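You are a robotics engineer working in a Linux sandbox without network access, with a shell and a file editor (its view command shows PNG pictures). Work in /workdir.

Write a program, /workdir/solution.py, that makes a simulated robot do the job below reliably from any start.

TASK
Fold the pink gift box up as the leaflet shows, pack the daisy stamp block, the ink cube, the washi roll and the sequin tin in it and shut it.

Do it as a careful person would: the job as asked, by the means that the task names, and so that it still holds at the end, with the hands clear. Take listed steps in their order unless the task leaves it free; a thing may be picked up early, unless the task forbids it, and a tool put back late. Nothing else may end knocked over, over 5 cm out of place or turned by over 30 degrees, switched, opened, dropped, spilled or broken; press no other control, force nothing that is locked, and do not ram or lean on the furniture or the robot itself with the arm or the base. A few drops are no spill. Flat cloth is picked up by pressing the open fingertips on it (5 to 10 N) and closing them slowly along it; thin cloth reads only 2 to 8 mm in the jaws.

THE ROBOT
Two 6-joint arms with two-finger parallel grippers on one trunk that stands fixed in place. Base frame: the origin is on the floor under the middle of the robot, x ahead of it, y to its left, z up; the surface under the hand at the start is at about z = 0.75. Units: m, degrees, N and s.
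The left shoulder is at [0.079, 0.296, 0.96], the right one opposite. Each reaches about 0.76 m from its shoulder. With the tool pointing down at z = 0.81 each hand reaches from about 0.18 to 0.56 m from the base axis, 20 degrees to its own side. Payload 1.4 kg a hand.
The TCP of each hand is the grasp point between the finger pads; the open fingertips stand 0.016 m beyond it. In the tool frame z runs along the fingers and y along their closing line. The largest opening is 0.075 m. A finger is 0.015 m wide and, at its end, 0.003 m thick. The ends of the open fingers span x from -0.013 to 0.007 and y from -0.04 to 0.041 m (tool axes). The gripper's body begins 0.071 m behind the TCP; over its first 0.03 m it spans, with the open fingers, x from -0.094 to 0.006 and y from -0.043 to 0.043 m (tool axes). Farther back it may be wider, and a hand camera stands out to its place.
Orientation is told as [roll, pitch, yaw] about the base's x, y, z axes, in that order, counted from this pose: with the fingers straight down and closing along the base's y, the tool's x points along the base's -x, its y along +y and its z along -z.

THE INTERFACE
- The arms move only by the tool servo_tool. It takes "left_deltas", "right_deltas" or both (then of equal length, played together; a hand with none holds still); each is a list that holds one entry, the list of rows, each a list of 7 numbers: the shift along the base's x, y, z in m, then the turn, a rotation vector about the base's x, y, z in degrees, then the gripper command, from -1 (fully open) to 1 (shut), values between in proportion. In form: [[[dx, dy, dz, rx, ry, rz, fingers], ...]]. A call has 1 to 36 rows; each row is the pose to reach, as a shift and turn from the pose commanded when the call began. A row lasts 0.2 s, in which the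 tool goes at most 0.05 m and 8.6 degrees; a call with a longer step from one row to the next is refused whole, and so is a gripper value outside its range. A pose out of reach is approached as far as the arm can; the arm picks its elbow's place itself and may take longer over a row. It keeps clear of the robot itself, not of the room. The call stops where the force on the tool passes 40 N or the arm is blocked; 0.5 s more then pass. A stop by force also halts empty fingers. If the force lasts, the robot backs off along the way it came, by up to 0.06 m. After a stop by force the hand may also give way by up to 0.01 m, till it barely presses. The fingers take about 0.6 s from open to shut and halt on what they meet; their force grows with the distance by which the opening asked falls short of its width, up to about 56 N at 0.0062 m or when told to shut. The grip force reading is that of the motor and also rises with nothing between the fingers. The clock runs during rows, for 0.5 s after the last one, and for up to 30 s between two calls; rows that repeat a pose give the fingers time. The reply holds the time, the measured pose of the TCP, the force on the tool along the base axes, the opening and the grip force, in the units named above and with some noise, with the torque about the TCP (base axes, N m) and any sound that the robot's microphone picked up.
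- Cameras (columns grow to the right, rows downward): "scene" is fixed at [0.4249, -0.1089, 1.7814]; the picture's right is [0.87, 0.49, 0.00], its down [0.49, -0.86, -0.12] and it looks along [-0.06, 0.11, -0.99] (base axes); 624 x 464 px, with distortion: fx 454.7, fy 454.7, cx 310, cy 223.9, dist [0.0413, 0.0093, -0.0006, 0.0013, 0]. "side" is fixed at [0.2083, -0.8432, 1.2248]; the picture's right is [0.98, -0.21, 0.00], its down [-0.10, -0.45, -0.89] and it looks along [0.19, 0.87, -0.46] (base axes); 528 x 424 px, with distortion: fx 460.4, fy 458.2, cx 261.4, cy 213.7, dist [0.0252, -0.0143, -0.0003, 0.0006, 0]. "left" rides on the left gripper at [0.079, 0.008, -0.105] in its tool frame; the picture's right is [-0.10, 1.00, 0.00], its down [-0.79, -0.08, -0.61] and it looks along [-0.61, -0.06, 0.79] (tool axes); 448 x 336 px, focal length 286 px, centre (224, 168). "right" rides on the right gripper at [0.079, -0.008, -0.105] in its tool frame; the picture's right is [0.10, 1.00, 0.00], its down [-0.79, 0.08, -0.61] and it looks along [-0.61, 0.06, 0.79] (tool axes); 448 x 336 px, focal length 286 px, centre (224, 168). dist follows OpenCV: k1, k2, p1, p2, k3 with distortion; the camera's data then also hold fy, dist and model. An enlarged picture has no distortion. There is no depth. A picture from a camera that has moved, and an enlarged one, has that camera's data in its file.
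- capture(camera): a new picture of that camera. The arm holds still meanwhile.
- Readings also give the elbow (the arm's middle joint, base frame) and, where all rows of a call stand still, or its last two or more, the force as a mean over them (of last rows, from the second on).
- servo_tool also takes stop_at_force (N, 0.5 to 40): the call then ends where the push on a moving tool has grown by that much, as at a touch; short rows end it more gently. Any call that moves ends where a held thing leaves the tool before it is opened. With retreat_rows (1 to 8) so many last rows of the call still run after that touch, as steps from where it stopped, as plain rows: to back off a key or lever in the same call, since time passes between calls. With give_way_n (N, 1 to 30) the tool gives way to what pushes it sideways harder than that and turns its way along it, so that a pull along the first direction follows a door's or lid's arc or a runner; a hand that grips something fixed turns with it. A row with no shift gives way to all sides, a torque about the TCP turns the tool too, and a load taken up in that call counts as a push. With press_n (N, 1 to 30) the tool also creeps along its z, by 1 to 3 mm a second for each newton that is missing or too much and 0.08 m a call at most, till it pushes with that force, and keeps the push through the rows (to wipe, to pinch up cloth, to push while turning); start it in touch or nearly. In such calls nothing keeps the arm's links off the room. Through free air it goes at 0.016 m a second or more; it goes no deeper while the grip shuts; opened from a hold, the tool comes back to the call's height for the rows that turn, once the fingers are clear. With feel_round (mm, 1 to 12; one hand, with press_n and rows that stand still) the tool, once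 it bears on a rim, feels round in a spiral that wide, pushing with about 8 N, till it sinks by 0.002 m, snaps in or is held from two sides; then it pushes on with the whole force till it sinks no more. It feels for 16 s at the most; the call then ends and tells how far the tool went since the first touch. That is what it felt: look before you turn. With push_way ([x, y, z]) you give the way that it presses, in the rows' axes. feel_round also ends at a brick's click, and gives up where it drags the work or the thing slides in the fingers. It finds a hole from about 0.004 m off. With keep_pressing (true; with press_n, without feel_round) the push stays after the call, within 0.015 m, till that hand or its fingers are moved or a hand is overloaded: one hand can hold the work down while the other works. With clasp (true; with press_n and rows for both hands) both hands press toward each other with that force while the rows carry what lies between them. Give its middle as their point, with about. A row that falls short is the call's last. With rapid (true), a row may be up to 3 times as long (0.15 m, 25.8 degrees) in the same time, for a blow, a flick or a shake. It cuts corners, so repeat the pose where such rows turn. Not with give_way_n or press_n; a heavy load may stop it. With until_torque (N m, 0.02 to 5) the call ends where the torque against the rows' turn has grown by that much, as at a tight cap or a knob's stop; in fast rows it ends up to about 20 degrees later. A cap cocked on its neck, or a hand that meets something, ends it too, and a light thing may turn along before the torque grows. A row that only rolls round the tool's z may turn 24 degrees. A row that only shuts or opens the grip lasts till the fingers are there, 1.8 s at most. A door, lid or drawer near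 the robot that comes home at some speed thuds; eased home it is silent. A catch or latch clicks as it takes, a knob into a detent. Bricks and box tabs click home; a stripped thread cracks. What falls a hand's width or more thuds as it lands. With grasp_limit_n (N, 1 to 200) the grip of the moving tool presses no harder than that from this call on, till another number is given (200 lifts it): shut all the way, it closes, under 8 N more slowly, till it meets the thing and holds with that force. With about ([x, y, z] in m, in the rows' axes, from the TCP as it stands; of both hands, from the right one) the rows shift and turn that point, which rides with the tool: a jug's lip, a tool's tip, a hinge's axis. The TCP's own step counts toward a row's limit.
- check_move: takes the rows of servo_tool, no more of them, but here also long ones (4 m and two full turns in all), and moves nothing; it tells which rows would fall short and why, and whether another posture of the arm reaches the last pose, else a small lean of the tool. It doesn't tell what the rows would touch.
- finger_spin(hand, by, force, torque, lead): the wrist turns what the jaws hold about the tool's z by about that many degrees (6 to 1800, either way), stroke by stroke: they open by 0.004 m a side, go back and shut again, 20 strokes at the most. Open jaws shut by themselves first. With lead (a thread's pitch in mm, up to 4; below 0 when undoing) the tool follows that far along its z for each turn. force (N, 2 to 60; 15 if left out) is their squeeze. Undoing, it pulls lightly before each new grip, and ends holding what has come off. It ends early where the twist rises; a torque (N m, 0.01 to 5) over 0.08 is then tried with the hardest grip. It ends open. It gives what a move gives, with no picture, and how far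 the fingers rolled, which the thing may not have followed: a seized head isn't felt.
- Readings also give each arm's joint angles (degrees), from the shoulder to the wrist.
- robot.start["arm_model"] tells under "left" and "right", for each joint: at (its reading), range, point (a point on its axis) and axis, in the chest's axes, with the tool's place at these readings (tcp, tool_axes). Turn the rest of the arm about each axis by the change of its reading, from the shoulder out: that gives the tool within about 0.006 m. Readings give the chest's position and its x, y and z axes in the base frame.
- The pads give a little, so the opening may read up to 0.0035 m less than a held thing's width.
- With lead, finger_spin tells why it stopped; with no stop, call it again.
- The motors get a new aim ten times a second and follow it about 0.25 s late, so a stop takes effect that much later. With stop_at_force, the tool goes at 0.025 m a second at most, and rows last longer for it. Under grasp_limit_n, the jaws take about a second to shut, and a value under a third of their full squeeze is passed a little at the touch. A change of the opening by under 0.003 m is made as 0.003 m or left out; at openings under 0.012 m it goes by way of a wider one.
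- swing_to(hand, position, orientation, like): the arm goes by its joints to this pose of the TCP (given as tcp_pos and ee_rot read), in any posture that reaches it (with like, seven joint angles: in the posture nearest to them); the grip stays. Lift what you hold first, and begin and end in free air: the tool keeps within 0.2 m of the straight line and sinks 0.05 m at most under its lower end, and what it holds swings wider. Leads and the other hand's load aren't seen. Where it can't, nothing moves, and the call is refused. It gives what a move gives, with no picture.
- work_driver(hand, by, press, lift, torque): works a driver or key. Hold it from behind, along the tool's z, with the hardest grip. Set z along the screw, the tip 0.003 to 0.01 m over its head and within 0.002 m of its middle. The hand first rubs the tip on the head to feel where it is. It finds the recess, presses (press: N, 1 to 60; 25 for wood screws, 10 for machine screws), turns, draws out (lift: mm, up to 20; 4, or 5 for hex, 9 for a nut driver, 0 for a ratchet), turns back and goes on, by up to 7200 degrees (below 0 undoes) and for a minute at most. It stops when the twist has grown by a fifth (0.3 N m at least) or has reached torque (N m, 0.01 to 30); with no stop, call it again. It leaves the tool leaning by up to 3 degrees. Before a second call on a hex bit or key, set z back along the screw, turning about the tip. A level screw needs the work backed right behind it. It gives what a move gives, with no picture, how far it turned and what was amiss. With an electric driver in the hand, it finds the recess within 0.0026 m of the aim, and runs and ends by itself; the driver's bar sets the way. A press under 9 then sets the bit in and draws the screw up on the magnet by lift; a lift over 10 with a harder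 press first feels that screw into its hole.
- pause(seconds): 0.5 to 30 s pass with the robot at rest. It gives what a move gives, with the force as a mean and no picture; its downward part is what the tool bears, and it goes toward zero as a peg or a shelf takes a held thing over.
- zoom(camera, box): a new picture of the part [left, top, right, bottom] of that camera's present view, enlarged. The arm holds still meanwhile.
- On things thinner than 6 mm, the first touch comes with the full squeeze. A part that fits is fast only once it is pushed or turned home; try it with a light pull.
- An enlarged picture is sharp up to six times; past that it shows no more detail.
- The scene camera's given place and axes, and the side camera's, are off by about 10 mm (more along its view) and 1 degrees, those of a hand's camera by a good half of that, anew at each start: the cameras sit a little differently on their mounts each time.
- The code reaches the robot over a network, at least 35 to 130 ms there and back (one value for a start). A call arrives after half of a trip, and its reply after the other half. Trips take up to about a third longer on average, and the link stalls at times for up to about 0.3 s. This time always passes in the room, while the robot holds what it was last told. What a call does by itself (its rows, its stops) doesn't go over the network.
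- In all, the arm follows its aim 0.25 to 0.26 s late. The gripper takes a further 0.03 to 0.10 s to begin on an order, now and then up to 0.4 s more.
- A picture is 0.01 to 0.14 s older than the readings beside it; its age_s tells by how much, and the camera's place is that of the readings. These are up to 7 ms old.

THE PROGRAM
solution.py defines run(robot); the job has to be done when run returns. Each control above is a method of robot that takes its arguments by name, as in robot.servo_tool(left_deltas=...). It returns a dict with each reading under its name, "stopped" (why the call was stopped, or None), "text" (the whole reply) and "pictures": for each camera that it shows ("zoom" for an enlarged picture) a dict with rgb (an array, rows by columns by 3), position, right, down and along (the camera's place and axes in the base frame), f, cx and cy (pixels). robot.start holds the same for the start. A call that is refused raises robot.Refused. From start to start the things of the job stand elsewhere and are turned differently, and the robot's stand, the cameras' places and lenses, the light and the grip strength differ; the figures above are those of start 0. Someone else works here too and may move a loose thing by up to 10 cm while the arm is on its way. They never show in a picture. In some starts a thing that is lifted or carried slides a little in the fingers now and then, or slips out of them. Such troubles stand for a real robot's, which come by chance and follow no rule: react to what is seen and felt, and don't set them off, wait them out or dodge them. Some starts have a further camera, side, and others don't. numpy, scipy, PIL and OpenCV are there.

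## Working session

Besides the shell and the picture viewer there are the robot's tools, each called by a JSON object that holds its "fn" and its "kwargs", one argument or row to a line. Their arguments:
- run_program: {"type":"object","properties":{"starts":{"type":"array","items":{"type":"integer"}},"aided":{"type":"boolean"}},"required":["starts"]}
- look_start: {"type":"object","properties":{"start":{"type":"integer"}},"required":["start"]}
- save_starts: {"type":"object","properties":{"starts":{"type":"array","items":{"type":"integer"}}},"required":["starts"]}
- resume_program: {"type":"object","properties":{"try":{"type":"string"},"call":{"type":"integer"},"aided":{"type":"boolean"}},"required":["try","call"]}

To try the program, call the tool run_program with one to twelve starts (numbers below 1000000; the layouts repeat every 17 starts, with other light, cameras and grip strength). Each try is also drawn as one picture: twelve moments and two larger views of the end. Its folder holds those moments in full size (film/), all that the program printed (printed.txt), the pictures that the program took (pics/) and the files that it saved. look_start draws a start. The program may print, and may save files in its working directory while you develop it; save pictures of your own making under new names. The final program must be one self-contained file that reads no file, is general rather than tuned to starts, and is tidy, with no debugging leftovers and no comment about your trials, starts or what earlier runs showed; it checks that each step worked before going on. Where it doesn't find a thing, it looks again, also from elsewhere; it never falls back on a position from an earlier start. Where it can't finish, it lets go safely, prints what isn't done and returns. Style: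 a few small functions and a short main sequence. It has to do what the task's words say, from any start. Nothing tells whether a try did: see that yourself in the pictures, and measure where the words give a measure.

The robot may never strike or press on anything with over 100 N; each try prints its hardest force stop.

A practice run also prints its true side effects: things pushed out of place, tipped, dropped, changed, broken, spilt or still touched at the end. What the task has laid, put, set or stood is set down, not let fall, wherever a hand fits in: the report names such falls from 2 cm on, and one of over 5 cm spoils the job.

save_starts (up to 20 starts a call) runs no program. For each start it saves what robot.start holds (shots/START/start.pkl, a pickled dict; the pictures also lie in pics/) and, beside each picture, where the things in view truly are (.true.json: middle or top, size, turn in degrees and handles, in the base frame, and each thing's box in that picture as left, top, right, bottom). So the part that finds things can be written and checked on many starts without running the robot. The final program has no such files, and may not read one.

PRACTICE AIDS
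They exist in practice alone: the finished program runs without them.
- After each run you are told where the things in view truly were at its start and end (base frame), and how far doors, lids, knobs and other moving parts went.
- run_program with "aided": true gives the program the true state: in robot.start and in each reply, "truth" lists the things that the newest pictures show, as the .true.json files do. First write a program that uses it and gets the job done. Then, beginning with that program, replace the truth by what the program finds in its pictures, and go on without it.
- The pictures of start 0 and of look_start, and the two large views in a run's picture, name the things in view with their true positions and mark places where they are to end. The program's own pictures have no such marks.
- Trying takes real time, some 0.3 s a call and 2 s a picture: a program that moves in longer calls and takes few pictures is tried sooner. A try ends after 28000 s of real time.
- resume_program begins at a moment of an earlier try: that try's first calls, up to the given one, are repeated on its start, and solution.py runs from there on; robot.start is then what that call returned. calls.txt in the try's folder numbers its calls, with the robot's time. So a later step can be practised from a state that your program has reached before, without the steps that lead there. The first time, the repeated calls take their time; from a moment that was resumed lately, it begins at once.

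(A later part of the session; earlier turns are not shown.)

```bash
cd /workdir && cat src/e_steps.py
```

```text
# ---------------------------------------------------------------- getting ready

UPRIGHT = 83  # the least angle of a side wall


def reaching(heading, out=25):
    """The hand leans out along a heading and closes across it."""
    return turn(Z, heading) @ turn(Y, -out) @ DOWN


def viewpoint(arm, target, out=10, sideways=0, spin=0, height=100):
    """A pose of the hand from which its camera looks at a point."""
    for more in *range(0, 50, 5), *range(-5, -40, -5):
        R = turn(Z, arm.heading(target)) @ turn(Y, -out - more) @ turn(X, sideways) @ turn(Z, spin) @ DOWN
        camera, sight = R @ (82, 0, -122) + height * Z, R @ (-0.5, 0, 0.87)
        at = target - camera + sight * camera[2] / sight[2] + height * Z
        if at[0] > 230 and arm.reaches(pose(at, R)):
            return at, R


def peer(bench, arm, target, height=100):
    """A view of a point from the hand's camera."""
    found = viewpoint(arm, target, height=height)
    if found:
        arm.travel(np.eye(4), *found, 75, height=height)
    return bench.hand_view(arm)


def inspect(bench, arm, name, target, height=100):
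    """Let go of the box and measure a crease from a hand and then, with the arms clear, from above."""
    bench.let_go()
    view = peer(bench, arm, apply(bench.place, target), height)
    arm.park()
    bench.look(name, view)


def until(bench, done, attempt, complaint, tries=3, crease=None):
    """Repeat an attempt till its result is seen; after a mishap let go and look afresh."""
    for _ in range(tries):
        if done():
            return
        try:
            attempt()
        except Stuck:
            log('MISHAP', complaint, '|', traceback.format_exc().splitlines()[-1][17:], re.findall(r', in (\w+)', traceback.format_exc())[2:])  #dev
            bench.let_go()
            bench.place = bench.search(bench.scene_view(), 32)
            bench.look(crease)
    if not done():
        raise Stuck(complaint)


def true_up(bench, arm, targets):
    leans = [(10, 0, 0), (15, -20, 50), (20, 0, 90), (5, 25, 40), (-10, 0, 0), (15, 20, -50), (20, 0, -90), (5, -25, -40)]

    def attempt():
        poses = [viewpoint(arm, apply(bench.place, y * Y), *angles) for y, angles in zip(targets * 4, leans)]
        calibrate(bench, arm, filter(None, poses))

    until(bench, lambda: arm.errors.any(), attempt, f"the {arm.name} hand could not be trued up")


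def survey(bench):
    """Find the blank and the free part of the table: from above, failing that with each hand's help."""
    bench.let_go()
    for arm in None, bench.right, bench.left:
        bench.place = bench.search(peer(bench, arm, 450 * X, 200) if arm else bench.scene_view())
        bench.let_go()
        with suppress(Stuck):
            find_blank(bench)
            return find_room(bench)
    raise Stuck("the flat box or the board was not found")


def prepare(bench):
    survey(bench)
    true_box(bench)  #dev
    true_up(bench, bench.right, (-130, 60, 90))
    true_up(bench, bench.left, (100, 130))


def hold(bench, arm, at, R, gap, force=27):
    """Press the card to the table with the fingertips, leaning out further where the reach is short."""
    axis = turn(Z, arm.heading(bench.place[:3, 3])) @ Y @ bench.place[:3, :3]
    R = arm.first_reachable(bench.place, [(*at, -8), (*at, 60)], (turn(axis, -out) @ R for out in range(0, 40, 4)))
    arm.travel(bench.place, (*at, 10), R, gap)
    arm.touch()
    arm.go(push=-force * Z)
    show(bench, arm, 'hold')  #dev


def drag(bench, arm, goal):
    """Slide the flat blank by its centre of weight; that cannot turn it."""
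    hold(bench, arm, (0, -60), reaching(arm.heading(goal[:3, 3]) - yaw_of(bench.place), 0), 4, 16)
    first, way = arm.aim()[:3, 3], apply(inv(bench.place), goal[:3, 3])
    arm.go(push=4.5 * way / norm(way) - 16 * Z)
    for t in [*np.linspace(0, 1, int(norm(way) / 10) + 2)[1:], 1, 1, 1, 1, 1]:
        if (first + way - arm.at()) @ way > 3 * norm(way):
            arm.follow(first + way * t, least=(-10, -10, -16), most=(10, 10, -16))
    show(bench, arm, 'dragged %s' % (arm.push @ arm.frame[:3, :3]).round())  #dev
    arm.plan(push=0 * Z).plan(first + way + 20 * Z).go(first + way + 80 * Z, gap=75)


def carry(bench, arm, goal):
    """Slide the box by its far wall."""
    at = np.array([96.5, -20, 25])
    R = arm.first_reachable(bench.place, [at, at + 55 * Z], (tilted(-out, 90) for out in range(0, 30, 5)))
    arm.travel(bench.place, at, R, 70, height=80)
    arm.settle(2)
    arm.go(gap=3, grip=0, squeeze=20)
    arm.frame = goal
    arm.go(at, R, grip=0, pace=8, squeeze=20)
    arm.plan(gap=45).plan(at + 35 * Z).go(at + 55 * Z, gap=75)


def move_box(bench, x, y, yaw, support=60, room=()):
    """Bring the box as near to a handy place as the table's edge, the leaflet and the board allow.

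    `support` is how much table its middle needs toward the robot; `room` lists points that the fingers need.
    """
    flat, R = bench.angles["far side"] + bench.angles["near side"] < UPRIGHT, turn(Z, yaw)
    card = on_rim(panel_poses(np.eye(4), bench.angles))
    outline = np.vstack([card, *room])
    x += bench.right.offset((x - 100, y, 30))[0]
    x = max(min(x, bench.far - (outline @ R[0]).max()), bench.edge + support)
    for aside in range(0, 100, 5):
        goal = pose((x, y - aside, 0), R)
        swept = [apply(advance(bench.place, between(bench.place, goal) * t), card) for t in (0.4, 0.7)]
        if cdist(np.vstack([*swept, apply(goal, outline)])[:, :2], bench.board).min() > (20 if flat else 14):
            break
    log('goal', round(x), round(y - aside), round(yaw))  #dev

    def there():
        off, clear = between(bench.place, goal), apply(bench.place, outline)[:, 0].max() < bench.far + 8
        return clear and (norm(off[:3]) < 30 if flat else norm(off[:3]) < 10 and abs(off[5]) < 3)

    def slide():
        bench.left.park()
        (drag if flat else carry)(bench, bench.right, goal)
        bench.place = goal
        bench.look(None, bench.hand_view(bench.right))

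    until(bench, there, slide, "the box could not be slid into reach", 5)


# ---------------------------------------------------------------- folding with one hand

HEELS = 0, 0, -2, 4, 2  # how far the fingertips are set on their heels, try by try


def tilted(degrees, spin, heel=0):
    """The hand closes across a crease and is rolled about it."""
    return turn(Y, degrees) @ turn(Z, spin) @ turn(Y, heel) @ DOWN


def stand(arm, crease, foot, along, R, finger, sidestep):
    """Stand one fingertip on the card beside a crease, the other one beyond the panel's edge."""
    arm.travel(crease, (foot - sidestep, along, 10), R, 75, finger, height=70)
    arm.go((foot, along, 10), pace=6)
    arm.settle()
    arm.touch()
    return arm.at()[0]


def step_off(bench, name, foot, along, R):
    """Let go, and measure the panel from both its sides."""
    arm, views = bench.right, []
    arm.gap = arm.opening()
    arm.plan(push=-8 * Z).go(gap=75, push=-5 * Z, pace=6)
    arm.plan(push=0 * Z).plan((foot - 5, along, 62), R)
    for places in range(-15, 30, 10), range(100, 30, -10):
        x = next((x for x in places if arm.reaches(arm.frame @ pose((x, along, 75), R))), 30)
        arm.go((x, along, 75), pace=20)
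        views.append(bench.hand_view(arm))
    bench.look(name, *views)


def prise(bench, name, length, along, spin, heel):
    """Clamp a flat panel between its edge and a fingertip on its parent, and lift it a little."""
    arm, inner = bench.right, -np.sign(spin)
    foot = stand(arm, bench.crease(name), min(70 - length, 29.5), along, tilted(-2.8, spin, heel), inner, 0)
    arm.finger = 0.3 * inner
    arm.go(push=-22 * Z)
    arm.go(grip=foot + length - 16, rows=4, squeeze=15)
    arm.q, arm.gap, arm.finger = arm.joints(), arm.opening(), inner
    show(bench, arm, 'clamp %d' % heel)  #dev
    arm.go(R=tilted(4, spin, heel), grip=arm.gap - 8, rows=6, squeeze=17)
    return foot


def coax(bench, name, length, along, spin, heel):
    """Hold a flat panel up till it stays just off the table, so that more of its edge can be gripped."""
    arm, foot = bench.right, prise(bench, name, length, along, spin, heel)
    arm.go(R=tilted(length / 6 - 2.8, spin, heel), grip=arm.gap - 8, squeeze=17)
    bench.robot.pause(seconds=20)
    show(bench, arm, 'coaxed')  #dev
    arm.go(R=tilted(0, spin, heel), grip=arm.gap - 8, rows=6, squeeze=17)
    step_off(bench, name, foot, along, tilted(0, spin))


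def stroke(bench, name, length, along, spin, heel, roll, squeeze=16):
    """Roll the hand round a fingertip on a panel's parent, while the other finger takes the panel's edge along."""
    def span(tilt):
        rise = min(length * sin(angle) + foot * sin(tilt), 0.98 * length)
        return foot * cos(tilt) + np.sqrt(length ** 2 - rise ** 2)

    arm, angle = bench.right, max(0, bench.angles[name])
    if angle < 10:
        foot = prise(bench, name, length, along, spin, heel)
    else:
        foot, heel = min(70 - length * cos(angle) - HALF_CARD * sin(angle), 0.75 * length), 0
        foot = stand(arm, bench.crease(name), foot, along, tilted(2, spin), -np.sign(spin), 20)
        arm.plan(push=-22 * Z).go(gap=span(0))
    show(bench, arm, 'begun')  #dev
    for tilt in 4 + (roll - 4) * np.linspace(0.1, 1, 14) ** 1.5:
        arm.plan(R=tilted(tilt, spin, heel), gap=span(tilt), grip=span(tilt) - 8)
    arm.play(squeeze)
    show(bench, arm, 'roll')  #dev
    if angle > 35:
        bench.robot.pause(seconds=8)
    step_off(bench, name, foot, along, tilted(0, spin))


def lay_over(bench, name, length, along, spin, over):
    """Stand one finger clear of a raised panel, lay the panel over with the other and let the crease set."""
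    def across(degrees):
        x = foot * (1 + 0.63 * cos(degrees)) + np.interp(degrees, (125, 150), (1.5, 4))
        z = foot * 0.63 * sin(degrees) - HALF_CARD * (1 + cos(degrees))
        return dict(R=tilted(np.degrees(np.arctan2(z, x)), spin), gap=min(75, np.hypot(x, z)))

    arm, angle, upright = bench.right, bench.angles[name], tilted(6, spin)
    foot = stand(arm, bench.crease(name), min(57, 70 - length * cos(angle)), along, upright, -np.sign(spin), 15)
    arm.plan(push=-27 * Z)
    for degrees in np.linspace(angle - 5, over, 14):
        arm.plan(**across(degrees))
    arm.play(squeeze=20)
    show(bench, arm, 'over %d' % over)  #dev
    bench.robot.pause(seconds=15)
    step_off(bench, name, foot - 5, along, upright)


def fold_up(bench, name, grasp, least, over, place, roll=40):
    """Work a panel up till it stays at the least angle; card springs back, so it is bent further than that."""
    overs, tries = count(over, 6), enumerate(cycle(HEELS))

    def attempt():
        again, heel = next(tries)
        move_box(bench, *place)
        if again and bench.angles[name] < 4:
            coax(bench, name, *grasp, heel)
        if bench.angles[name] > grasp[0] + 8:
            lay_over(bench, name, *grasp, min(next(overs), 170))
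        else:
            stroke(bench, name, *grasp, heel, roll)

    until(bench, lambda: bench.angles[name] > least, attempt, f"the {name} would not stand up", 14, name)


def fold_sides(bench):
    first_place = 400, min(-170, bench.place[1, 3]), yaw_of(bench.place), 100, [(160, -30, 0)]
    second_place = 390, -215, -11, 105, [(-20, 225, 0)]
    fold_up(bench, "far side", (48, 30, -90), UPRIGHT, 155, first_place, roll=54)
    fold_up(bench, "near side", (48, -30, 90), UPRIGHT, 155, second_place)
    inspect(bench, bench.right, "far side", 70 * X)
    fold_up(bench, "far side", (48, 30, -90), UPRIGHT - 3, 155, second_place)


def fold_lid_flaps(bench):
    fold_up(bench, "far wing", (39.7, 225, 90), 89, 161, (380, -150, 0, 75, [(150, -225, 0)]))
    fold_up(bench, "near wing", (39.7, -225, -90), 89, 161, (380, -150, 0, 100))
    fold_up(bench, "flap", (39, 15, -90), 63, 120, (380, -150, 0, 100))


# ---------------------------------------------------------------- folding with both hands

def sweep_ear(bench, arm, sx, sy):
    """Sweep an ear round with one finger and pinch it toward its side wall, which the other finger backs."""
    def gap_for(tip, clearance):
        return min(75, abs((tip - hinge - 32 * Z + 20 * out + clearance * inward) @ R[:, 1]))

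    out, inward, reach, over = sy * Y, -sx * X, 42, 145
    hinge = np.array([96.5 * sx, 89.3 * sy, 16])
    start = hinge + reach * out - 30 * inward
    R = arm.first_reachable(bench.place, [start - 12 * inward + 50 * Z, hinge + reach * (0.3 * inward - 0.8 * out)],
                            (turn(Y, -lean) @ turn(Z, spin * sy) @ turn(Y, 21) @ DOWN
                             for lean in sorted(range(-12, 40, 4), key=abs) for spin in range(90, 60, -5)))
    start -= inward * max(0, -40 * R[:, 2] @ inward)
    arm.travel(bench.place, start - 60 * R[:, 2], R, 12, sx * sy, height=85)
    arm.go(start)
    arm.settle(2)
    show(bench, arm, 'ear %s' % rotvec(R @ DOWN).round())  #dev
    for angle in np.linspace(0, over, 11):
        tip = hinge + reach * (cos(angle - 2) * out + sin(angle - 2) * inward)
        arm.plan(tip, gap=gap_for(tip, np.interp(angle, (120, over), (22, 3))),
                 push=1.5 * (cos(min(angle, 90)) * inward - sin(angle) * out), pace=8)
    arm.play()
    show(bench, arm, 'swept')  #dev
    bench.robot.pause(seconds=10)
    tip += 42 * inward
    arm.go(tip, gap=gap_for(tip, 3), push=0 * Z, pace=5)
    show(bench, arm, 'eased')  #dev
    arm.plan(tip - 5 * inward, gap=75).go(tip - 5 * inward - 65 * R[:, 2])
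    show(bench, arm, 'left')  #dev


def fold_ear(bench, name):
    """The hand at that end folds an ear in while the other one holds the blank down."""
    sx, sy = (1 if word in name else -1 for word in ("far", "front"))
    arm, holder = (bench.left, bench.right)[::sy]

    def attempt():
        move_box(bench, 384 - 6 * sy, -215, -11, 50, [(145 * sx, 135 * sy, 0), (-20, 225, 0)])
        if not holder.push.any():
            arm.park()
            hold(bench, holder, (15, -118 * sy), turn(X, 20 * sy) @ turn(Z, 90 * sy) @ DOWN, 60)
            bench.look(None, bench.hand_view(holder))
        sweep_ear(bench, arm, sx, sy)
        bench.angles[name] = 86
        bench.look(name, peer(bench, arm, apply(bench.place, (100 * sx + 20, 130 * sy, 0)), 90))

    until(bench, lambda: bench.angles[name] > 72, attempt, f"the {name} would not stay in", 4, name)


def fold_ears(bench):
    for end in "back", "front":
        fold_ear(bench, f"near {end} ear")
        fold_ear(bench, f"far {end} ear")
        bench.let_go()


def toward(degrees):
    return cos(degrees) * Y + sin(degrees) * Z


def lean(degrees, out=22):
    """The hand closes along the box and leans toward its front."""
    return turn(X, -degrees) @ turn(Y, -out) @ DOWN


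FRONT_HINGE = np.array([-20, 86.5, HALF_CARD])


def raise_front(arm, first):
    """Slip a finger under the inner wall and raise the front wall by it."""
    def under(front):
        lever = np.interp(front, (27, 63), (30, 23))
        return FRONT_HINGE + 48.2 * toward(front) + lever * toward(front + 35) + 4 * toward(front - 55)

    start, before = under(first) if first > 10 else FRONT_HINGE + (0, 78, 6), 0 * Z
    arm.travel(arm.other.frame, start + 31 * Y, lean(41), 0, -1)
    arm.settle()
    arm.go(start, pace=6)
    show(None, arm, 'under')  #dev
    for front in np.arange(90, first - 5, -9)[::-1]:
        push, gap = 2.5 * toward(front + 100), np.interp(front, (45, 90), (0, 50))
        arm.follow(under(front), lean(min(50, 41 + front / 3)), gap, push - before, (-1.5, -6, -16), (1.5, 1, 5))
        before = push
        if front % 45 == 0: show(None, arm, front)  #dev


def raise_front_again(arm, first):
    """Push a front wall upright that has sprung back with its inner wall already folded over."""
    def outside(front):
        return FRONT_HINGE + 36 * toward(front) + 2 * toward(front - 90)

    arm.travel(arm.other.frame, outside(first) + 45 * Y, lean(52), 38, 1)
    arm.settle()
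    for front in np.linspace(first, 90, 6):
        arm.plan(outside(front), pace=6)
    arm.go(push=-3 * Y)
    show(None, arm, 'again')  #dev
    arm.finger = -1


def roll_over(arm, first):
    """Roll the inner wall over the ears, while the other finger comes up behind the front wall."""
    before = -2.5 * Y
    for over in range(first, 214, 8):
        at = FRONT_HINGE + 48.2 * Z + 6.6 * toward(min(over, 185)) + 28 * toward(over) + 3 * toward(over - 90)
        tilt = np.interp(over, (115, 150, 185, 213), (50, 45, 33, 18))
        gap = (89 + np.interp(over, (115, 150, 185), (15, 6, 0)) - at[1]) / cos(tilt)
        push = -3.5 * Y - np.interp(over, (115, 180, 200, 213), (2, 5, 8, 7)) * Z
        arm.follow(at, lean(tilt), gap, push - before, (-1.5, -6, -12), (1.5, -2.5, 0))
        before = push
        if globals().get('ABORT') and over == ABORT[0]: ABORT.pop(0); raise Stuck('test')  #dev
        if over in (149, 181, 213): show(None, arm, (over, (arm.push @ arm.frame[:3, :3]).round().astype(int).tolist()))  #dev


def click_tabs(arm):
    """Pinch the double wall at its foot, then wipe it down till the tabs click into their slots."""
    R = arm.first_reachable(arm.frame, [(-20, 75, 35)], (lean(0, out) for out in range(22, 45, 4)))
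    arm.finger, arm.q, arm.clicked = 1, arm.joints(), False
    arm.go((-20, 88, 24), R, 30, -3 * Z, rows=8)
    show(None, arm, 'upright')  #dev
    for force in (10, 18, 26):
        if arm.at()[2] > 12:
            arm.go((-20, 88, 8), push=-force * Z, pace=4)
            show(None, arm, 'low')  #dev
    for grip in (8.5, 7.5, 9.5, 6.5):
        arm.go(gap=10, push=-3 * Z, grip=4, rows=10, squeeze=35)
        show(None, arm, 'squeezed')  #dev
        if arm.opening() < 6:
            raise Stuck("the double wall is not between the fingers")
        arm.plan(gap=16, grip=16, rows=3).go((-20, 88, 30), push=4 * Z, pace=5)
        arm.go(gap=10, push=0 * Z, grip=grip, rows=5)
        show(None, arm, 'gripped')  #dev
        arm.go((-20, 88, 10), push=-22 * Z, grip=grip, rows=12)
        show(None, arm, 'drawn')  #dev
        arm.go(push=0 * Z, grip=grip)
        if arm.clicked:
            break
    arm.finger = 0
    arm.go((-20, 83, 20), gap=44)


def lift_inner_wall(bench):
    def attempt():
        stroke(bench, "top", 51.8, -25, 90, next(heels), roll=48, squeeze=9)

    heels, angles = cycle(HEELS), bench.angles
    until(bench, lambda: angles["front"] + angles["top"] > 14, attempt, "the inner wall would not lift", 10, "top")


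def fold_front(bench):
    def attempt():
        lift_inner_wall(bench)
        hold(bench, bench.right, (-20, -40), turn(X, 22) @ DOWN, 4)
        sprung = bench.angles["front"] > 30 and bench.angles["top"] + bench.angles["inner"] > 45
        (raise_front_again if sprung else raise_front)(bench.left, max(0, bench.angles["front"]))
        roll_over(bench.left, 149 if sprung else 133)
        click_tabs(bench.left)
        bench.angles.update(dict.fromkeys(("near side", "far side", "near front ear", "far front ear"), 89))
        inspect(bench, bench.left, "front", 50 * Y)

    until(bench, lambda: bench.angles["front"] > 80, attempt, "the front wall did not lock", 4, "front")
    bench.angles.update(top=82, inner=97)


def on_lid(back, lid, along, under=0):
    """A point of the lid, so far along from its hinge and under its middle plane."""
    out = 180 - back - lid
    return HALF_CARD * Z - 86.5 * Y + 48.2 * toward(180 - back) + along * toward(out) + under * toward(out - 90)


def raise_back(bench):
    """Lift the lid by its flap, so that the back wall's crease takes a set."""
    arm = bench.right

    def grip(back, depth=20):
        flap = bench.angles["flap"]
        return on_lid(back, 0, 162.8 + depth * cos(flap), depth * sin(flap)), lean(flap + 0.72 * back - 78)

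    def attempt():
        first = bench.angles["back"]
        arm.travel(bench.place, *grip(first, 70), 34)
        hold(bench, bench.left, (0, 30), lean(22), 4)
        arm.go(*grip(first))
        arm.settle(2)
        arm.go(gap=3, grip=0, rows=4, squeeze=20)
        for back in np.linspace(first, 84, 9):
            arm.plan(*grip(back), push=1.2 * toward(90 - back), grip=0)
        arm.go(grip=0, rows=45, squeeze=20)
        show(bench, arm, 'up')  #dev
        for back in (75, 65, 55, 46):
            arm.plan(*grip(back), push=0 * Z, grip=0)
        arm.play(squeeze=20)
        arm.plan(gap=30).plan(*grip(46, 60)).go(grip(46, 60)[0] + 60 * Z)
        bench.angles["back"] = 35
        inspect(bench, bench.left, "back", 0 * Z)

    move_box(bench, 380, -150, 0)
    until(bench, lambda: bench.angles["back"] > 22, attempt, "the back wall would not come up", 3, "back")


# ---------------------------------------------------------------- packing

GENTLY = dict(grip=0, squeeze=14)
SPOTS = dict(zip(THINGS, ((-38, -38), (42, -34), (-38, 20), (42, 20))))
FLOOR = GRID[:41, :36] - GRID[20, 17]


def cargo(bench):
    """The places on the box's floor that something covers."""
    bench.let_go()
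    view = bench.look()
    pink = from_above(view, view.pink, 20, apply(bench.place, FLOOR))
    return FLOOR[cv2.medianBlur(np.uint8(pink < np.median(pink) / 2), 3) > 0][:, :2]


def free_spot(wish, covered):
    """A place near the one wished for that keeps clear of the cargo, and of the walls where the flaps go in."""
    spots = np.mgrid[-50:51:2, -44:33:2].reshape(2, -1).T
    room = cdist(spots / (1.4, 1), covered / (1.4, 1)).min(1, initial=32)
    return spots[np.argmax(4 * room - norm(spots - wish, axis=1))]


def locate(bench, name):
    """Look for a thing from above, then from the hand. Returns its pose and what stands in the fingers' way."""
    def views():
        bench.let_go()
        yield bench.scene_view()
        for target in np.linspace((*bench.board.mean(0), 0), bench.place[:3, 3], 3):
            yield peer(bench, bench.left, target, 170)

    for view in views():
        things = {other: find_thing(bench, view, other) for other in THINGS}
        thing, card = things.pop(name), on_rim(panel_poses(bench.place, bench.angles))
        if thing is not None:
            ring = [(23 * cos(angle), 23 * sin(angle), HEIGHT) for angle in range(0, 360, 20)]
            others = [apply(T, ring) for T in things.values() if T is not None]
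            return thing, np.vstack([card[card[:, 2] > 15], *others])
        log('NOTE not seen', name)  #dev
    raise Stuck(f"the {name} was not found")


def grasp(arm, name, thing, obstacles):
    """The place and turn of the hand round a thing: handy for the arm, the fingers clear of the obstacles."""
    def awkwardness(way):
        x, y, _ = apply(inv(pose(at, reaching(*way))), obstacles).T
        clearance = np.hypot(np.maximum(0, abs(x + 3) - 10), abs(y) - THINGS[name][0] / 2 - 14).min()
        return abs(way[0] - arm.heading(at) + 10) + 3 * way[1] - 12 * min(clearance, 12)

    at = thing[:3, 3] + 2 * Z
    headings = yaw_of(thing) + np.arange(-270, 180, 90 if name in SQUARE else 10)
    ways = sorted(((heading, out) for heading in headings for out in (25, 35)), key=awkwardness)
    return at, arm.first_reachable(np.eye(4), [at, at + 60 * Z], (reaching(*way) for way in ways))


def pick(bench, name):
    """Take a thing in the left hand, looking again on the way and once it is held."""
    arm, width = bench.left, THINGS[name][0]
    thing, obstacles = locate(bench, name)
    at, R = grasp(arm, name, thing, obstacles)
    arm.travel(np.eye(4), at + 58 * Z - 10 * R[:, 2], R, 75)
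    thing = find_thing(bench, bench.hand_view(arm), name)
    log(name, at, thing is not None and thing[:3, 3], [(apply(bench.to_mine, world(t['centre'])), t['tilt']) for t in bench.robot.truth if t['name'] == name])  #dev
    if thing is None or norm(thing[:3, 3] - at) > 25:
        raise Stuck(f"the {name} has been moved")
    at, R = grasp(arm, name, thing, obstacles)
    arm.plan(at + 45 * Z, R, min(75, width + 28)).go(at, pace=8)
    if arm.at()[2] > at[2] + 10:
        raise Stuck(f"a finger came down on the {name}")
    arm.go(gap=width, rows=3, **GENTLY)
    thing = find_thing(bench, bench.hand_view(arm), name)
    show(bench, arm, 'took %s' % (thing is not None and (thing[:3, 3] - at).round()))  #dev
    if abs(arm.opening() - width) > 8 or thing is not None and norm(thing[:3, 3] - at) > 0.4 * width:
        raise Stuck(f"the {name} is not held well")


def put(bench, spot):
    """Carry what is held low over the table and the front wall, and set it down in the box."""
    arm = bench.left
    R = arm.first_reachable(bench.place, [(*spot, 7), (*spot, 76)],
                            (reaching(heading, out) for out in (25, 31, 37) for heading in (-90, -75, -60)))
    arm.frame = bench.place
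    x, y, _ = arm.aim()[:3, 3]
    approach = [(x, y, 45), (spot[0], 190, 45), (spot[0], 150, 76)] if y > 190 else [(x, y, 76)]
    for k, at in enumerate([*approach, (*spot, 76), (*spot, 16)]):
        try:
            arm.go(at, R if k else None, pace=18, **GENTLY)
        except Stuck:
            arm.touch(**GENTLY)
            raise
        show(None, arm, 'way%d' % k)  #dev
        if arm.opening() < 15:
            raise Stuck("the thing has slipped out")
    arm.go((*spot, 5), push=-Z, pace=4, **GENTLY)
    show(None, arm, 'down')  #dev
    arm.plan(gap=arm.opening() + 12, push=0 * Z, rows=3).go((*spot, 80))


def pack(bench, name):
    """Go on till a thing has been set down in the box and is seen there."""
    def added():
        return (len(cargo(bench)) - len(before)) * CELL ** 2 > 400

    before = cargo(bench)
    log('cargo', len(before) * 16, before.min(0, initial=99), before.max(0, initial=-99))  #dev
    for _ in range(6):
        try:  #dev
            move_box(bench, 380, -150, 0); pick(bench, name); put(bench, free_spot(SPOTS[name], before))  #dev
            if added(): return  #dev
        except Stuck as e: log('NOTE', e)  #dev
        continue  #dev
        with suppress(Stuck):
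            move_box(bench, 380, -150, 0)
            pick(bench, name)
            put(bench, free_spot(SPOTS[name], before))
            if added():
                return
    if not added():
        raise Stuck(f"the {name} is not in the box")


def pack_things(bench):
    for name in THINGS:
        pack(bench, name)


# ---------------------------------------------------------------- shutting

def hooked(tilt):
    """One finger leans on the front wall's inner edge, its tip in the box: place, turn, opening."""
    return np.array([0, 78.4, 51.2]) - 10 * toward(90 - tilt), lean(tilt), (14 + 10 * sin(tilt)) / cos(tilt)


def behind_lid(back, lid):
    """Where the fingers push the lid. They slide down it as it goes over, which keeps the box from tipping."""
    return on_lid(back, lid, np.interp(back + lid, (34, 90, 120), (150, 126, 100)), -2)


def lower_lid(arm, lid, force):
    arm.follow(behind_lid(90, lid), lean(lid / 3 - 55), least=(0, -1, -force), most=(0, 4, 0))
    if lid in (12, 30, 60, 70, 76, 84): show(None, arm, lid)  #dev
    if arm.at()[2] - arm.aim()[2, 3] > 12:
        raise Stuck("the lid is caught")


def swing_lid_over(bench):
    """The left hand holds the front wall down while the right one pushes the lid up and over."""
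    left, right, first, lid = bench.left, bench.right, bench.angles["back"], max(0, bench.angles["lid"])
    left.travel(bench.place, (0, 82, 62), lean(60), 42, -1)
    left.settle()
    left.touch()
    left.go(push=-20 * Z - Y)
    show(bench, left, 'hold')  #dev
    if left.at()[2] < 44:
        raise Stuck("the finger has slipped off the front wall")
    right.travel(bench.place, on_lid(first, lid, 190 - lid, -20 - lid / 2), lean(lid / 3 - 55), 0, 1, height=230)
    right.plan(on_lid(first, lid, 150 - lid, -8))
    for back in np.linspace(first, 90, 7):
        right.plan(behind_lid(back, lid), push=toward(90 - back - lid))
    right.go(push=1.6 * Y - 0.6 * Z)
    for angle in np.arange(60, lid, -6)[::-1]:
        lower_lid(right, angle, 7)


def tuck_flap(left, right):
    """Guide the flap in behind the front wall, with a finger as a shoehorn."""
    left.go(push=0 * Z)
    left.go(*hooked(50), pace=5)
    show(None, left, 'horn')  #dev
    for lid in (64, 67, 70):
        lower_lid(right, lid, 1)
    for tilt in (42, 34, 26, 20):
        left.go(*hooked(tilt), pace=6)
    show(None, left, 'levered')  #dev
    for lid, tilt in ((73, 22), (76, 25), (79, 28), (82, 31), (84, 34)):
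        left.go(*hooked(tilt))
        lower_lid(right, lid, 5)
    left.plan(gap=40).go(hooked(34)[0] + 70 * toward(56), pace=6)


def shut_lid(bench):
    left, right = bench.left, bench.right

    def down():
        return bench.angles["back"] + bench.angles["lid"]

    def attempt():
        if down() < 160:
            swing_lid_over(bench)
            tuck_flap(left, right)
        else:
            right.travel(bench.place, on_lid(90, down() - 90, 100, -15), lean(-27), 0, 1)
        right.go(on_lid(90, 91, 100, -4), push=-4 * Z, pace=4)
        show(bench, right, 'pressed')  #dev
        bench.robot.pause(seconds=15)
        inspect(bench, left, "lid", 90 * Y)

    inspect(bench, left, "back", 0 * Z)
    until(bench, lambda: down() > 176, attempt, "the lid does not stay shut", 3, "lid")


# ---------------------------------------------------------------- the job

STEPS = {"finding the box": prepare, "folding the sides": fold_sides, "folding the ears": fold_ears,
         "locking the front wall": fold_front, "folding the lid's flaps": fold_lid_flaps,
         "raising the back wall": raise_back, "packing": pack_things, "shutting the lid": shut_lid}


def run(robot):
    bench, undone = Bench(robot), list(STEPS)
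    try:
        while undone:
            STEPS[undone[0]](bench)
            undone.pop(0)
        print("The box is folded, packed and shut.")
    except (Stuck, robot.Refused) as trouble:
        print(f"Stopped: {trouble}. Not done: {', '.join(undone)}.")
    finally:
        bench.let_go()
```

```bash
cd /workdir && cat src/a_geom.py src/b_arm.py src/c_box.py
```

```text
"""Fold the pink gift box, pack the four craft things in it and shut it.

Lengths are in mm, angles in degrees, forces in N. The world frame is the robot's
base frame lifted to the table top.
"""
import re
from contextlib import suppress
from itertools import count, cycle

import cv2
import numpy as np
from numpy.linalg import inv, norm
from scipy.optimize import least_squares
from scipy.spatial.distance import cdist
from scipy.spatial.transform import Rotation

X, Y, Z = np.eye(3)
DOWN = np.diag([-1.0, 1.0, -1.0])


class Stuck(Exception):
    """A step cannot be carried out."""


# ---------------------------------------------------------------- geometry

def world(metres):
    return np.array(metres) * 1000 - 750 * Z


def turn(axis, degrees):
    return cv2.Rodrigues(np.asarray(axis, float) * np.radians(degrees))[0]


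def rotvec(R):
    return np.degrees(Rotation.from_matrix(R).as_rotvec())


def yaw_of(T):
    return np.degrees(np.arctan2(T[1, 0], T[0, 0]))


def pose(at=(0, 0, 0), R=np.eye(3)):
    T = np.eye(4)
    T[:3, :3], T[:3, 3] = R, at
    return T


def about(point, axis, degrees):
    R = turn(axis, degrees)
    return pose(point - R @ point, R)


def nudge(x):
    return pose(x[:3], turn(x[3:], 1))


def between(A, B):
    """Shift and rotation vector that lead from pose A to pose B."""
    return np.r_[B[:3, 3] - A[:3, 3], rotvec(B[:3, :3] @ A[:3, :3].T)]


def advance(A, step):
    return pose(A[:3, 3] + step[:3], turn(step[3:], 1) @ A[:3, :3])


def apply(T, points):
    return np.asarray(points, float) @ T[:3, :3].T + T[:3, 3]


def sin(degrees):
    return np.sin(np.radians(degrees))


def cos(degrees):
    return np.cos(np.radians(degrees))


def stated_pose(picture):
    axes = np.c_[picture["right"], picture["down"], picture["along"]]
    return pose(world(picture["position"]), Rotation.from_matrix(axes).as_matrix())


# ---------------------------------------------------------------- the arms

JOINTS = [0, 1, 3, 4, 5, 6]
STIFFNESS = np.radians([80, 80, 80, 10, 10, 10]) * 1000  # N mm per degree
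FRICTION = np.array([0.37, 0.31, 0.33, 0.8, 0.85, 0.9])  # degrees that a joint trails
FRICTION_PER_LEVER = np.array([0, 2.33, 2.3, 5, 5, 0]) / 1000
SAG_PER_LEVER = np.array([0, 2.5, 0, 9, 13, 0]) / 1000
FLEX = np.array([0.06, 0.05, 0.05, 0.9, 1, 0.9]) / 1000  # degrees per N mm that the readings miss
BACKLASH = 0.11
MOST_LEAD = 30  # degrees by which a push may turn the commanded pose
# Spread of what is calibrated: joint zeros, joint gains, arm base, camera mount.
ERROR_SPREAD = np.r_[[1.5] * 3, [4] * 3, [0.5] * 6, [20] * 3, [1.5] * 3, [0.5] * 6]
TIPS = pose(16 * Z)
HAND = [(6, -43, -75), (6, 43, -75), (-97, -43, -75), (-97, 43, -75), (79, 0, -105)]
TRUNK = 188  # the hand has to stay ahead of this x
PARKED = np.array([-50, 10, 90, 75, 90, 0])


def in_short_steps(last, rows):
    steps = []
    for goal, fingers in rows:
        step = between(last, goal)
        n = int(max(norm(step[:3]) / 48, norm(step[3:]) / 8.2)) + 1
        steps += [(advance(last, step * (k + 1) / n), fingers) for k in range(n)]
        last = goal
    return steps


class Arm:
    """A soft arm, steered by where its fingertips truly are.

    Moves are given in `frame`. They lead the point between the fingertips or, with
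    finger = 1 or -1, the tip on that side of the tool's y.
    """

    def __init__(self, robot, name):
        self.robot, self.name, self.reply = robot, name, robot.start
        model, chest = robot.start["arm_model"][name], world(robot.start["chest position"])
        self.home, ranges, points, axes = (np.array(model[key])[JOINTS]
                                           for key in ("at", "range", "point", "axis"))
        self.low, self.high = ranges.T
        self.low[2] = 38  # a straighter elbow does not follow its commands
        self.points, self.axes = points * 1000 + chest, axes / norm(axes, axis=1)[:, None]
        tool_axes = Rotation.from_matrix(np.transpose(model["tool_axes"])).as_matrix()
        self.tool = self.command = pose(np.array(model["tcp"]) * 1000 + chest, tool_axes)
        self.mount = self.stated_mount = inv(self.tool) @ stated_pose(robot.start["pictures"][name])
        self.errors, self.frame = np.zeros(len(ERROR_SPREAD)), np.eye(4)
        self.q, self.way, self.trim = self.home.copy(), np.zeros(6), np.zeros(6)
        self.gap, self.finger, self.push, self.clicked = 75.0, 0, np.zeros(3), False
        self.rows, self.at_rest, self.squeeze, self.adrift, self.other = [], [], 25, False, None

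    def chain(self, q):
        """The TCP as the robot reads it, and each joint's place and axis."""
        T, points, axes = np.eye(4), [], []
        for point, axis, angle in zip(self.points, self.axes, q - self.home):
            points.append(apply(T, point))
            axes.append(T[:3, :3] @ axis)
            T = T @ about(point, axis, angle)
        return T @ self.tool, np.array(points), np.array(axes)

    def torques(self, q, point, force):
        T, points, axes = self.chain(q)
        return force @ np.cross(axes, apply(T, point) - points).T

    def true_tool(self, q, way=0, errors=None):
        e = self.errors if errors is None else errors
        slack = SAG_PER_LEVER * self.torques(q, (-44, 0, -120), -Z) - BACKLASH * way
        q = q + slack + e[:6] + e[6:12] * np.radians(q - self.home)
        return pose(400 * X) @ nudge(e[12:18]) @ pose(-400 * X) @ self.chain(q)[0]

    def true_camera(self, q, way, errors):
        return self.true_tool(q, way, errors) @ nudge(errors[18:]) @ self.mount

    def solve(self, goal, q, true=True):
        """Joint readings that bring the TCP to the goal, and what is then missing."""
        low, high = (self.low + 3, self.high - 3) if true else (self.low - 30, self.high + 30)
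        for _ in range(40):
            T, points, axes = self.chain(q)
            miss = between(self.true_tool(q) if true else T, goal) * [1, 1, 1, 2, 2, 2]
            if norm(miss) < 0.03:
                break
            J = np.c_[np.radians(np.cross(axes, T[:3, 3] - points)), 2 * axes].T
            for joint in (2, 5, 3, 0):
                step = np.linalg.solve(J.T @ J + 0.003 * np.eye(6), J.T @ miss)
                if q[joint] == (high if step[joint] > 0 else low)[joint]:
                    J[:, joint] = 0
            step /= max(1, abs(step).max() / 15)
            q = np.clip(q + step, low, high)
        return q, norm(miss)

    def reaches(self, T):
        q, miss = self.solve(T @ inv(TIPS), self.home)
        return miss < 1 and apply(self.chain(q)[0], HAND)[:, 0].min() > TRUNK

    def offset(self, point):
        """How far the hand's body truly is from where it is read, with the fingers at a point."""
        q = self.solve(pose(point, DOWN), self.home)[0]
        return apply(self.true_tool(q) - self.chain(q)[0], -75 * Z)

    def first_reachable(self, frame, points, turns):
        """The first of the turns in which the fingertips reach all points."""
        for R in turns:
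            if all(self.reaches(frame @ pose(at, R)) for at in points):
                return R
        raise Stuck(f"the {self.name} hand cannot reach")

    def heading(self, point):
        return np.degrees(np.arctan2(point[1] - self.points[0, 1], point[0] - self.points[0, 0]))

    def read(self, key):
        return np.array(self.reply[f"{self.name}_{key}"])

    def joints(self):
        R = Rotation.from_euler("xyz", self.read("ee_rot"), degrees=True).as_matrix() @ DOWN
        return self.solve(pose(world(self.read("tcp_pos")), R), self.read("joint angles")[JOINTS], False)[0]

    def opening(self):
        return self.read("opening") * 1000

    def led(self):
        return TIPS @ pose(self.finger * self.gap / 2 * Y)

    def aim(self, q=None):
        return inv(self.frame) @ self.true_tool(self.q if q is None else q) @ self.led()

    def at(self):
        return self.aim(self.joints() - FLEX * self.load())[:3, 3]

    def levers(self):
        """The joint torques for a push of 1 N along x, y and z."""
        return self.torques(self.q + self.errors[:6], self.led()[:3, 3], np.eye(3))

    def load(self):
        torques = self.push @ self.levers()
        return torques / max(1, norm(torques * (1 / STIFFNESS + FLEX) @ self.chain(self.q)[2]) / MOST_LEAD)

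    def queue(self, q, grip=None):
        """Add a row that leads the joints by their friction and by the push that is wanted."""
        self.way = np.clip(self.way + 12 * (q - self.q), -1, 1)
        self.trim *= np.exp(-abs(q - self.q) / 6)
        self.q = q
        lead = self.friction() * self.way + self.trim + self.load() * (1 / STIFFNESS + FLEX)
        goal = self.chain(np.clip(q + lead, self.low + 1, self.high - 1))[0]
        self.rows.append((goal, np.clip(1 - (self.gap if grip is None else grip) / 37.5, -1, 1)))

    def friction(self):
        return FRICTION + FRICTION_PER_LEVER * abs(self.torques(self.q, (-44, 0, -131), -Z))

    def plan(self, at=None, R=None, gap=None, push=None, grip=None, pace=12, rows=1):
        """Queue a straight move; what is left out stays. `grip` is an opening asked short of `gap`."""
        first, gap0, push0 = self.aim(), self.gap, self.push
        step = between(first, pose(first[:3, 3] if at is None else at, first[:3, :3] if R is None else R))
        gap = gap0 if gap is None else gap
        push = push0 if push is None else self.frame[:3, :3] @ push
        n = int(np.ceil(max(rows, norm(step[:3]) / pace, norm(step[3:]) / min(pace / 2.5, 8),
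                            abs(gap - gap0) / min(pace, 20), norm((push - push0) / [1.2, 1.2, 4]))))
        for t in np.arange(1, n + 1) / n:
            self.gap, self.push = gap0 + (gap - gap0) * t, push0 + (push - push0) * t
            q, miss = self.solve(self.frame @ advance(first, step * t) @ inv(self.led()), self.q)
            if miss > 2: log('IK short', self.name, round(miss), q)  #dev
            if miss > 15:
                raise Stuck(f"the {self.name} hand cannot reach")
            self.queue(q, grip)
        return self

    def play(self, squeeze=25):
        """Send the queued rows. Go on where card merely slid from the grip, or a wanted push was taken for a block."""
        rows, self.rows, self.squeeze, stops, at_once = self.rows, [], squeeze, 0, 36
        while rows:
            rows, self.at_rest = in_short_steps(self.command, rows), []
            done, self.at_rest = self.send(rows[:at_once]), rows[-1:]
            (goal, fingers), rows, text = rows[done - 1], rows[done:], self.reply["text"]
            if ("left the tool" in text or "blocked" in text and self.push.any()) and stops < 8:
                n, at_once = (16, 2) if "blocked" in text else (8, 36)
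                step, stops = between(self.command, goal), stops + 1
                rows[:0] = [(advance(self.command, step * (k + 1) / n), fingers) for k in range(n)]
            elif "would meet" in text and norm(between(self.command, self.at_rest[0][0])) < 40:
                return
            elif "would meet" in text or self.reply["stopped"]:
                self.q, self.push, self.way, self.trim = self.joints(), 0 * Z, np.zeros(6), np.zeros(6)
                self.at_rest = [(self.command, fingers)]
                raise Stuck(f"the {self.name} arm was held up")

    def send(self, rows):
        """Make one call, keep track of the commanded pose and tell how many rows were played."""
        deltas = [np.r_[between(self.command, T) / [1e3, 1e3, 1e3, 1, 1, 1], fingers].tolist() for T, fingers in rows]
        self.reply = self.other.reply = self.robot.servo_tool(**{f"{self.name}_deltas": [deltas]},
                                                              grasp_limit_n=self.squeeze)
        remarks(self.reply)  #dev
        text, poses = self.reply["text"], [self.command, *(T for T, _ in rows)]
        ended = re.search(r"stopped in row (\d+)|row (\d+): the arm would meet[^;]*; short by ([\d.]+)", text)
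        done = int(ended[1] or ended[2]) if ended else len(rows)
        self.command, self.clicked = poses[done], self.clicked or "click" in text
        self.adrift |= bool(self.reply["stopped"]) or "out of reach" in text
        if self.reply["stopped"]:
            self.recover(poses[done - 1:done + 1])
        elif ended:
            back = between(poses[done], poses[done - 1])
            self.command = advance(poses[done], back * min(1, 1000 * float(ended[3]) / (norm(back[:3]) + 0.1)))
        return done

    def recover(self, step):
        """A stop sets both arms' commands to where they stood; the moving one has run on a little since."""
        first, last = (self.solve(T, self.q, False)[0] for T in step)
        run_on = np.clip(1.25 * (last - first), -self.friction(), self.friction())
        self.command, other, reply = self.chain(self.joints() - run_on)[0], self.other, self.reply
        other.command, other.adrift, other.rows = other.chain(other.joints())[0], True, other.at_rest
        other.play(other.squeeze)
        self.reply = reply

    def go(self, *args, squeeze=25, **kwargs):
        self.plan(*args, **kwargs).play(squeeze)

    def follow(self, at, R=None, gap=None, more=0, least=-8, most=8):
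        """A short move that pushes harder, within limits, as far as the card has kept the fingers from their aim."""
        axes = self.frame[:3, :3]
        levers = axes.T @ self.levers()
        give = np.radians(levers / STIFFNESS) @ levers.T + np.eye(3)
        push = self.push @ axes + more + np.linalg.solve(give, self.aim()[:3, 3] - self.at())
        self.go(at, R, gap, np.clip(push, least, most), rows=2)

    def settle(self, within=1.2):
        """Trim away what friction has left between the aim and the readings."""
        for _ in range(3):
            if norm(self.at() - self.aim()[:3, 3]) < within:
                break
            miss, friction = self.q - self.joints(), self.friction()
            held = friction * self.way + self.trim + miss
            off = abs(miss) > [0.05, 0.05, 0.07, 0.12, 0.15, 0.3]
            self.way = np.where(off, np.sign(miss), self.way)
            trim = np.where(held * self.way > 0.6 * friction, held, 0.85 * friction * self.way)
            self.trim = np.where(off, np.clip(trim - friction * self.way, -friction, friction), self.trim)
            self.go()

    def swing(self, q, height):
        """Queue a move through free air, joint by joint, that stays above a height."""
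        first = self.q
        n = int(abs(q - first).max() / 5) + 2
        for t in np.arange(1, n + 1) / n:
            self.queue(self.raised(first + (q - first) * (0.5 - cos(180 * t) / 2), height))

    def raised(self, q, height):
        T = self.true_tool(q)
        return self.solve(pose(max(0, height - (T @ TIPS)[2, 3]) * Z) @ T, q)[0]

    def rise(self, height):
        """Go up into free air. After a stop the commanded pose is unknown, so it is set anew there."""
        self.push = 0 * Z
        self.swing(self.raised(self.q, height), -50)
        if self.adrift:
            self.play()
            position = self.command[:3, 3] / 1000 + 0.75 * Z
            orientation = Rotation.from_matrix(self.command[:3, :3] @ DOWN).as_euler("xyz", degrees=True)
            with suppress(self.robot.Refused):
                self.reply = self.robot.swing_to(hand=self.name, like=self.read("joint angles").tolist(),
                                                 position=position.tolist(), orientation=orientation.tolist())
                remarks(self.reply)  #dev
                self.adrift = False

    def travel(self, frame, at, R, gap, finger=0, height=100):
        """Rise, cross over at a safe height and come down to a pose in a new frame."""
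        self.rise(height)
        self.frame, self.gap, self.finger = frame, gap, finger
        q, miss = self.solve(frame @ pose(at, R) @ inv(self.led()), self.home)
        if miss > 15:
            raise Stuck(f"the {self.name} hand cannot reach")
        self.swing(self.raised(q, height), height)
        self.plan().go(at, R, rows=2)

    def ease(self):
        """Stop pushing, then stop gripping."""
        if self.push.any():
            self.go(push=0 * Z)
        if self.read("grasp_force") > 3:
            self.go(gap=min(75, self.opening() + 14), rows=3)

    def park(self):
        if abs(self.q - PARKED).max() > 1:
            self.ease()
            self.rise(200)
            self.gap = 75
            self.swing(PARKED, 180)
            self.play()

    def touch(self, **grip):
        """Come down until the fingers bear, and take where they stand as the aim."""
        x, y, z = self.aim()[:3, 3]
        for height in np.arange(z - 3, -30, -3):
            self.go((x, y, height), **grip)
            if self.read("ft_force")[2] > 2 and self.at()[2] - self.aim()[2, 3] > 4:
                self.q = self.joints()
                return
        raise Stuck("the fingers found nothing to bear on")


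# ---------------------------------------------------------------- the box
# In the box's frame x points to the side that is far from the robot, y to the front wall.

def mirrored(half):
    return half + [(-x, y) for x, y in half[::-1]]


def cut_pattern():
    """Each panel's parent, the way it sticks out, its crease's place that way, its outline."""
    panels = {
        "base": (None, Y, 0, mirrored([(96.5, -86.5), (96.5, 86.5)])),
        "front": ("base", Y, 86.5, mirrored([(97.7, 86.5), (97.7, 134.7)])),
        "top": ("front", Y, 134.7, mirrored([(93.5, 134.7), (93.5, 141.3)])),
        "inner": ("top", Y, 141.3, mirrored([(93.5, 141.3), (91, 186.5), (70, 186.5),
                                             (70, 189.3), (36, 189.3), (36, 186.5)])),
        "back": ("base", -Y, 86.5, mirrored([(96.5, -134.7), (96.5, -86.5)])),
        "lid": ("back", -Y, 134.7, mirrored([(92.3, -297.5), (92.3, -134.7)])),
        "flap": ("lid", -Y, 297.5, mirrored([(76, -336.5), (87.5, -297.5)])),
    }
    for s, which in ((1, "far"), (-1, "near")):
        side = f"{which} side"
        for name, parent, out, crease, outline in (
                ("side", "base", s * X, 96.5, [(96.5, -83.3), (144.5, -83.3), (144.5, 83.3), (96.5, 83.3)]),
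                ("front ear", side, Y, 83.3,
                 [(99.5, 83.3), (142.6, 83.3), (142.6, 122), (133, 142.3), (99.5, 142.3)]),
                ("back ear", side, -Y, 83.3,
                 [(99.5, -138.3), (133, -138.3), (142.6, -119), (142.6, -83.3), (99.5, -83.3)]),
                ("wing", "lid", s * X, 92.3, [(92.3, -290), (132, -274.5), (132, -184), (125, -170),
                                              (116, -156), (105, -145.5), (92.3, -140)])):
            panels[f"{which} {name}"] = (parent, out, crease, [(s * x, y) for x, y in outline][::s])
    return panels


PANELS = cut_pattern()
SLOTS = [[(a, 77.5), (a, 81.7), (b, 81.7), (b, 77.5)] for a, b in ((35, 71.2), (-71.2, -35))]
HALF_CARD = 1.5


def inside(outline, points):
    a = np.array(outline)
    d, y = np.roll(a, -1, 0) - a, points[:, 1, None] - a[:, 1]
    crossed = ((y < 0) != (y < d[:, 1])) & (points[:, 0, None] < a[:, 0] + y * d[:, 0] / (d[:, 1] + 1e-9))
    return crossed.sum(1) % 2 == 1


def rim_points():
    """Points round all panels: place, outward normal, panel number, whether the edge is cut."""
    outlines = [panel[3] for panel in PANELS.values()]
    found = []
    for number, outline in [*enumerate(outlines), *((0, slot) for slot in SLOTS)]:
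        corners = np.c_[outline, np.zeros(len(outline))]
        for a, edge in zip(corners, np.roll(corners, -1, 0) - corners):
            n = int(norm(edge) / 4)
            found += [(a + edge * (k + 0.5) / n, np.cross(edge, Z) / norm(edge), number) for k in range(n)]
    points, normals, numbers = map(np.array, zip(*found))
    beyond = sum(inside(outline, points + 0.2 * normals).astype(int) for outline in outlines + SLOTS)
    return points, normals, numbers, beyond != 1


RIM, RIM_NORMAL, RIM_PANEL, RIM_CUT = rim_points()


def panel_poses(place, angles):
    poses = {None: place @ pose(HALF_CARD * Z)}
    for name, (parent, out, crease, _) in PANELS.items():
        poses[name] = poses[parent] @ about(crease * out, np.cross(out, Z), angles[name])
    return np.array([poses[name] for name in PANELS])
```

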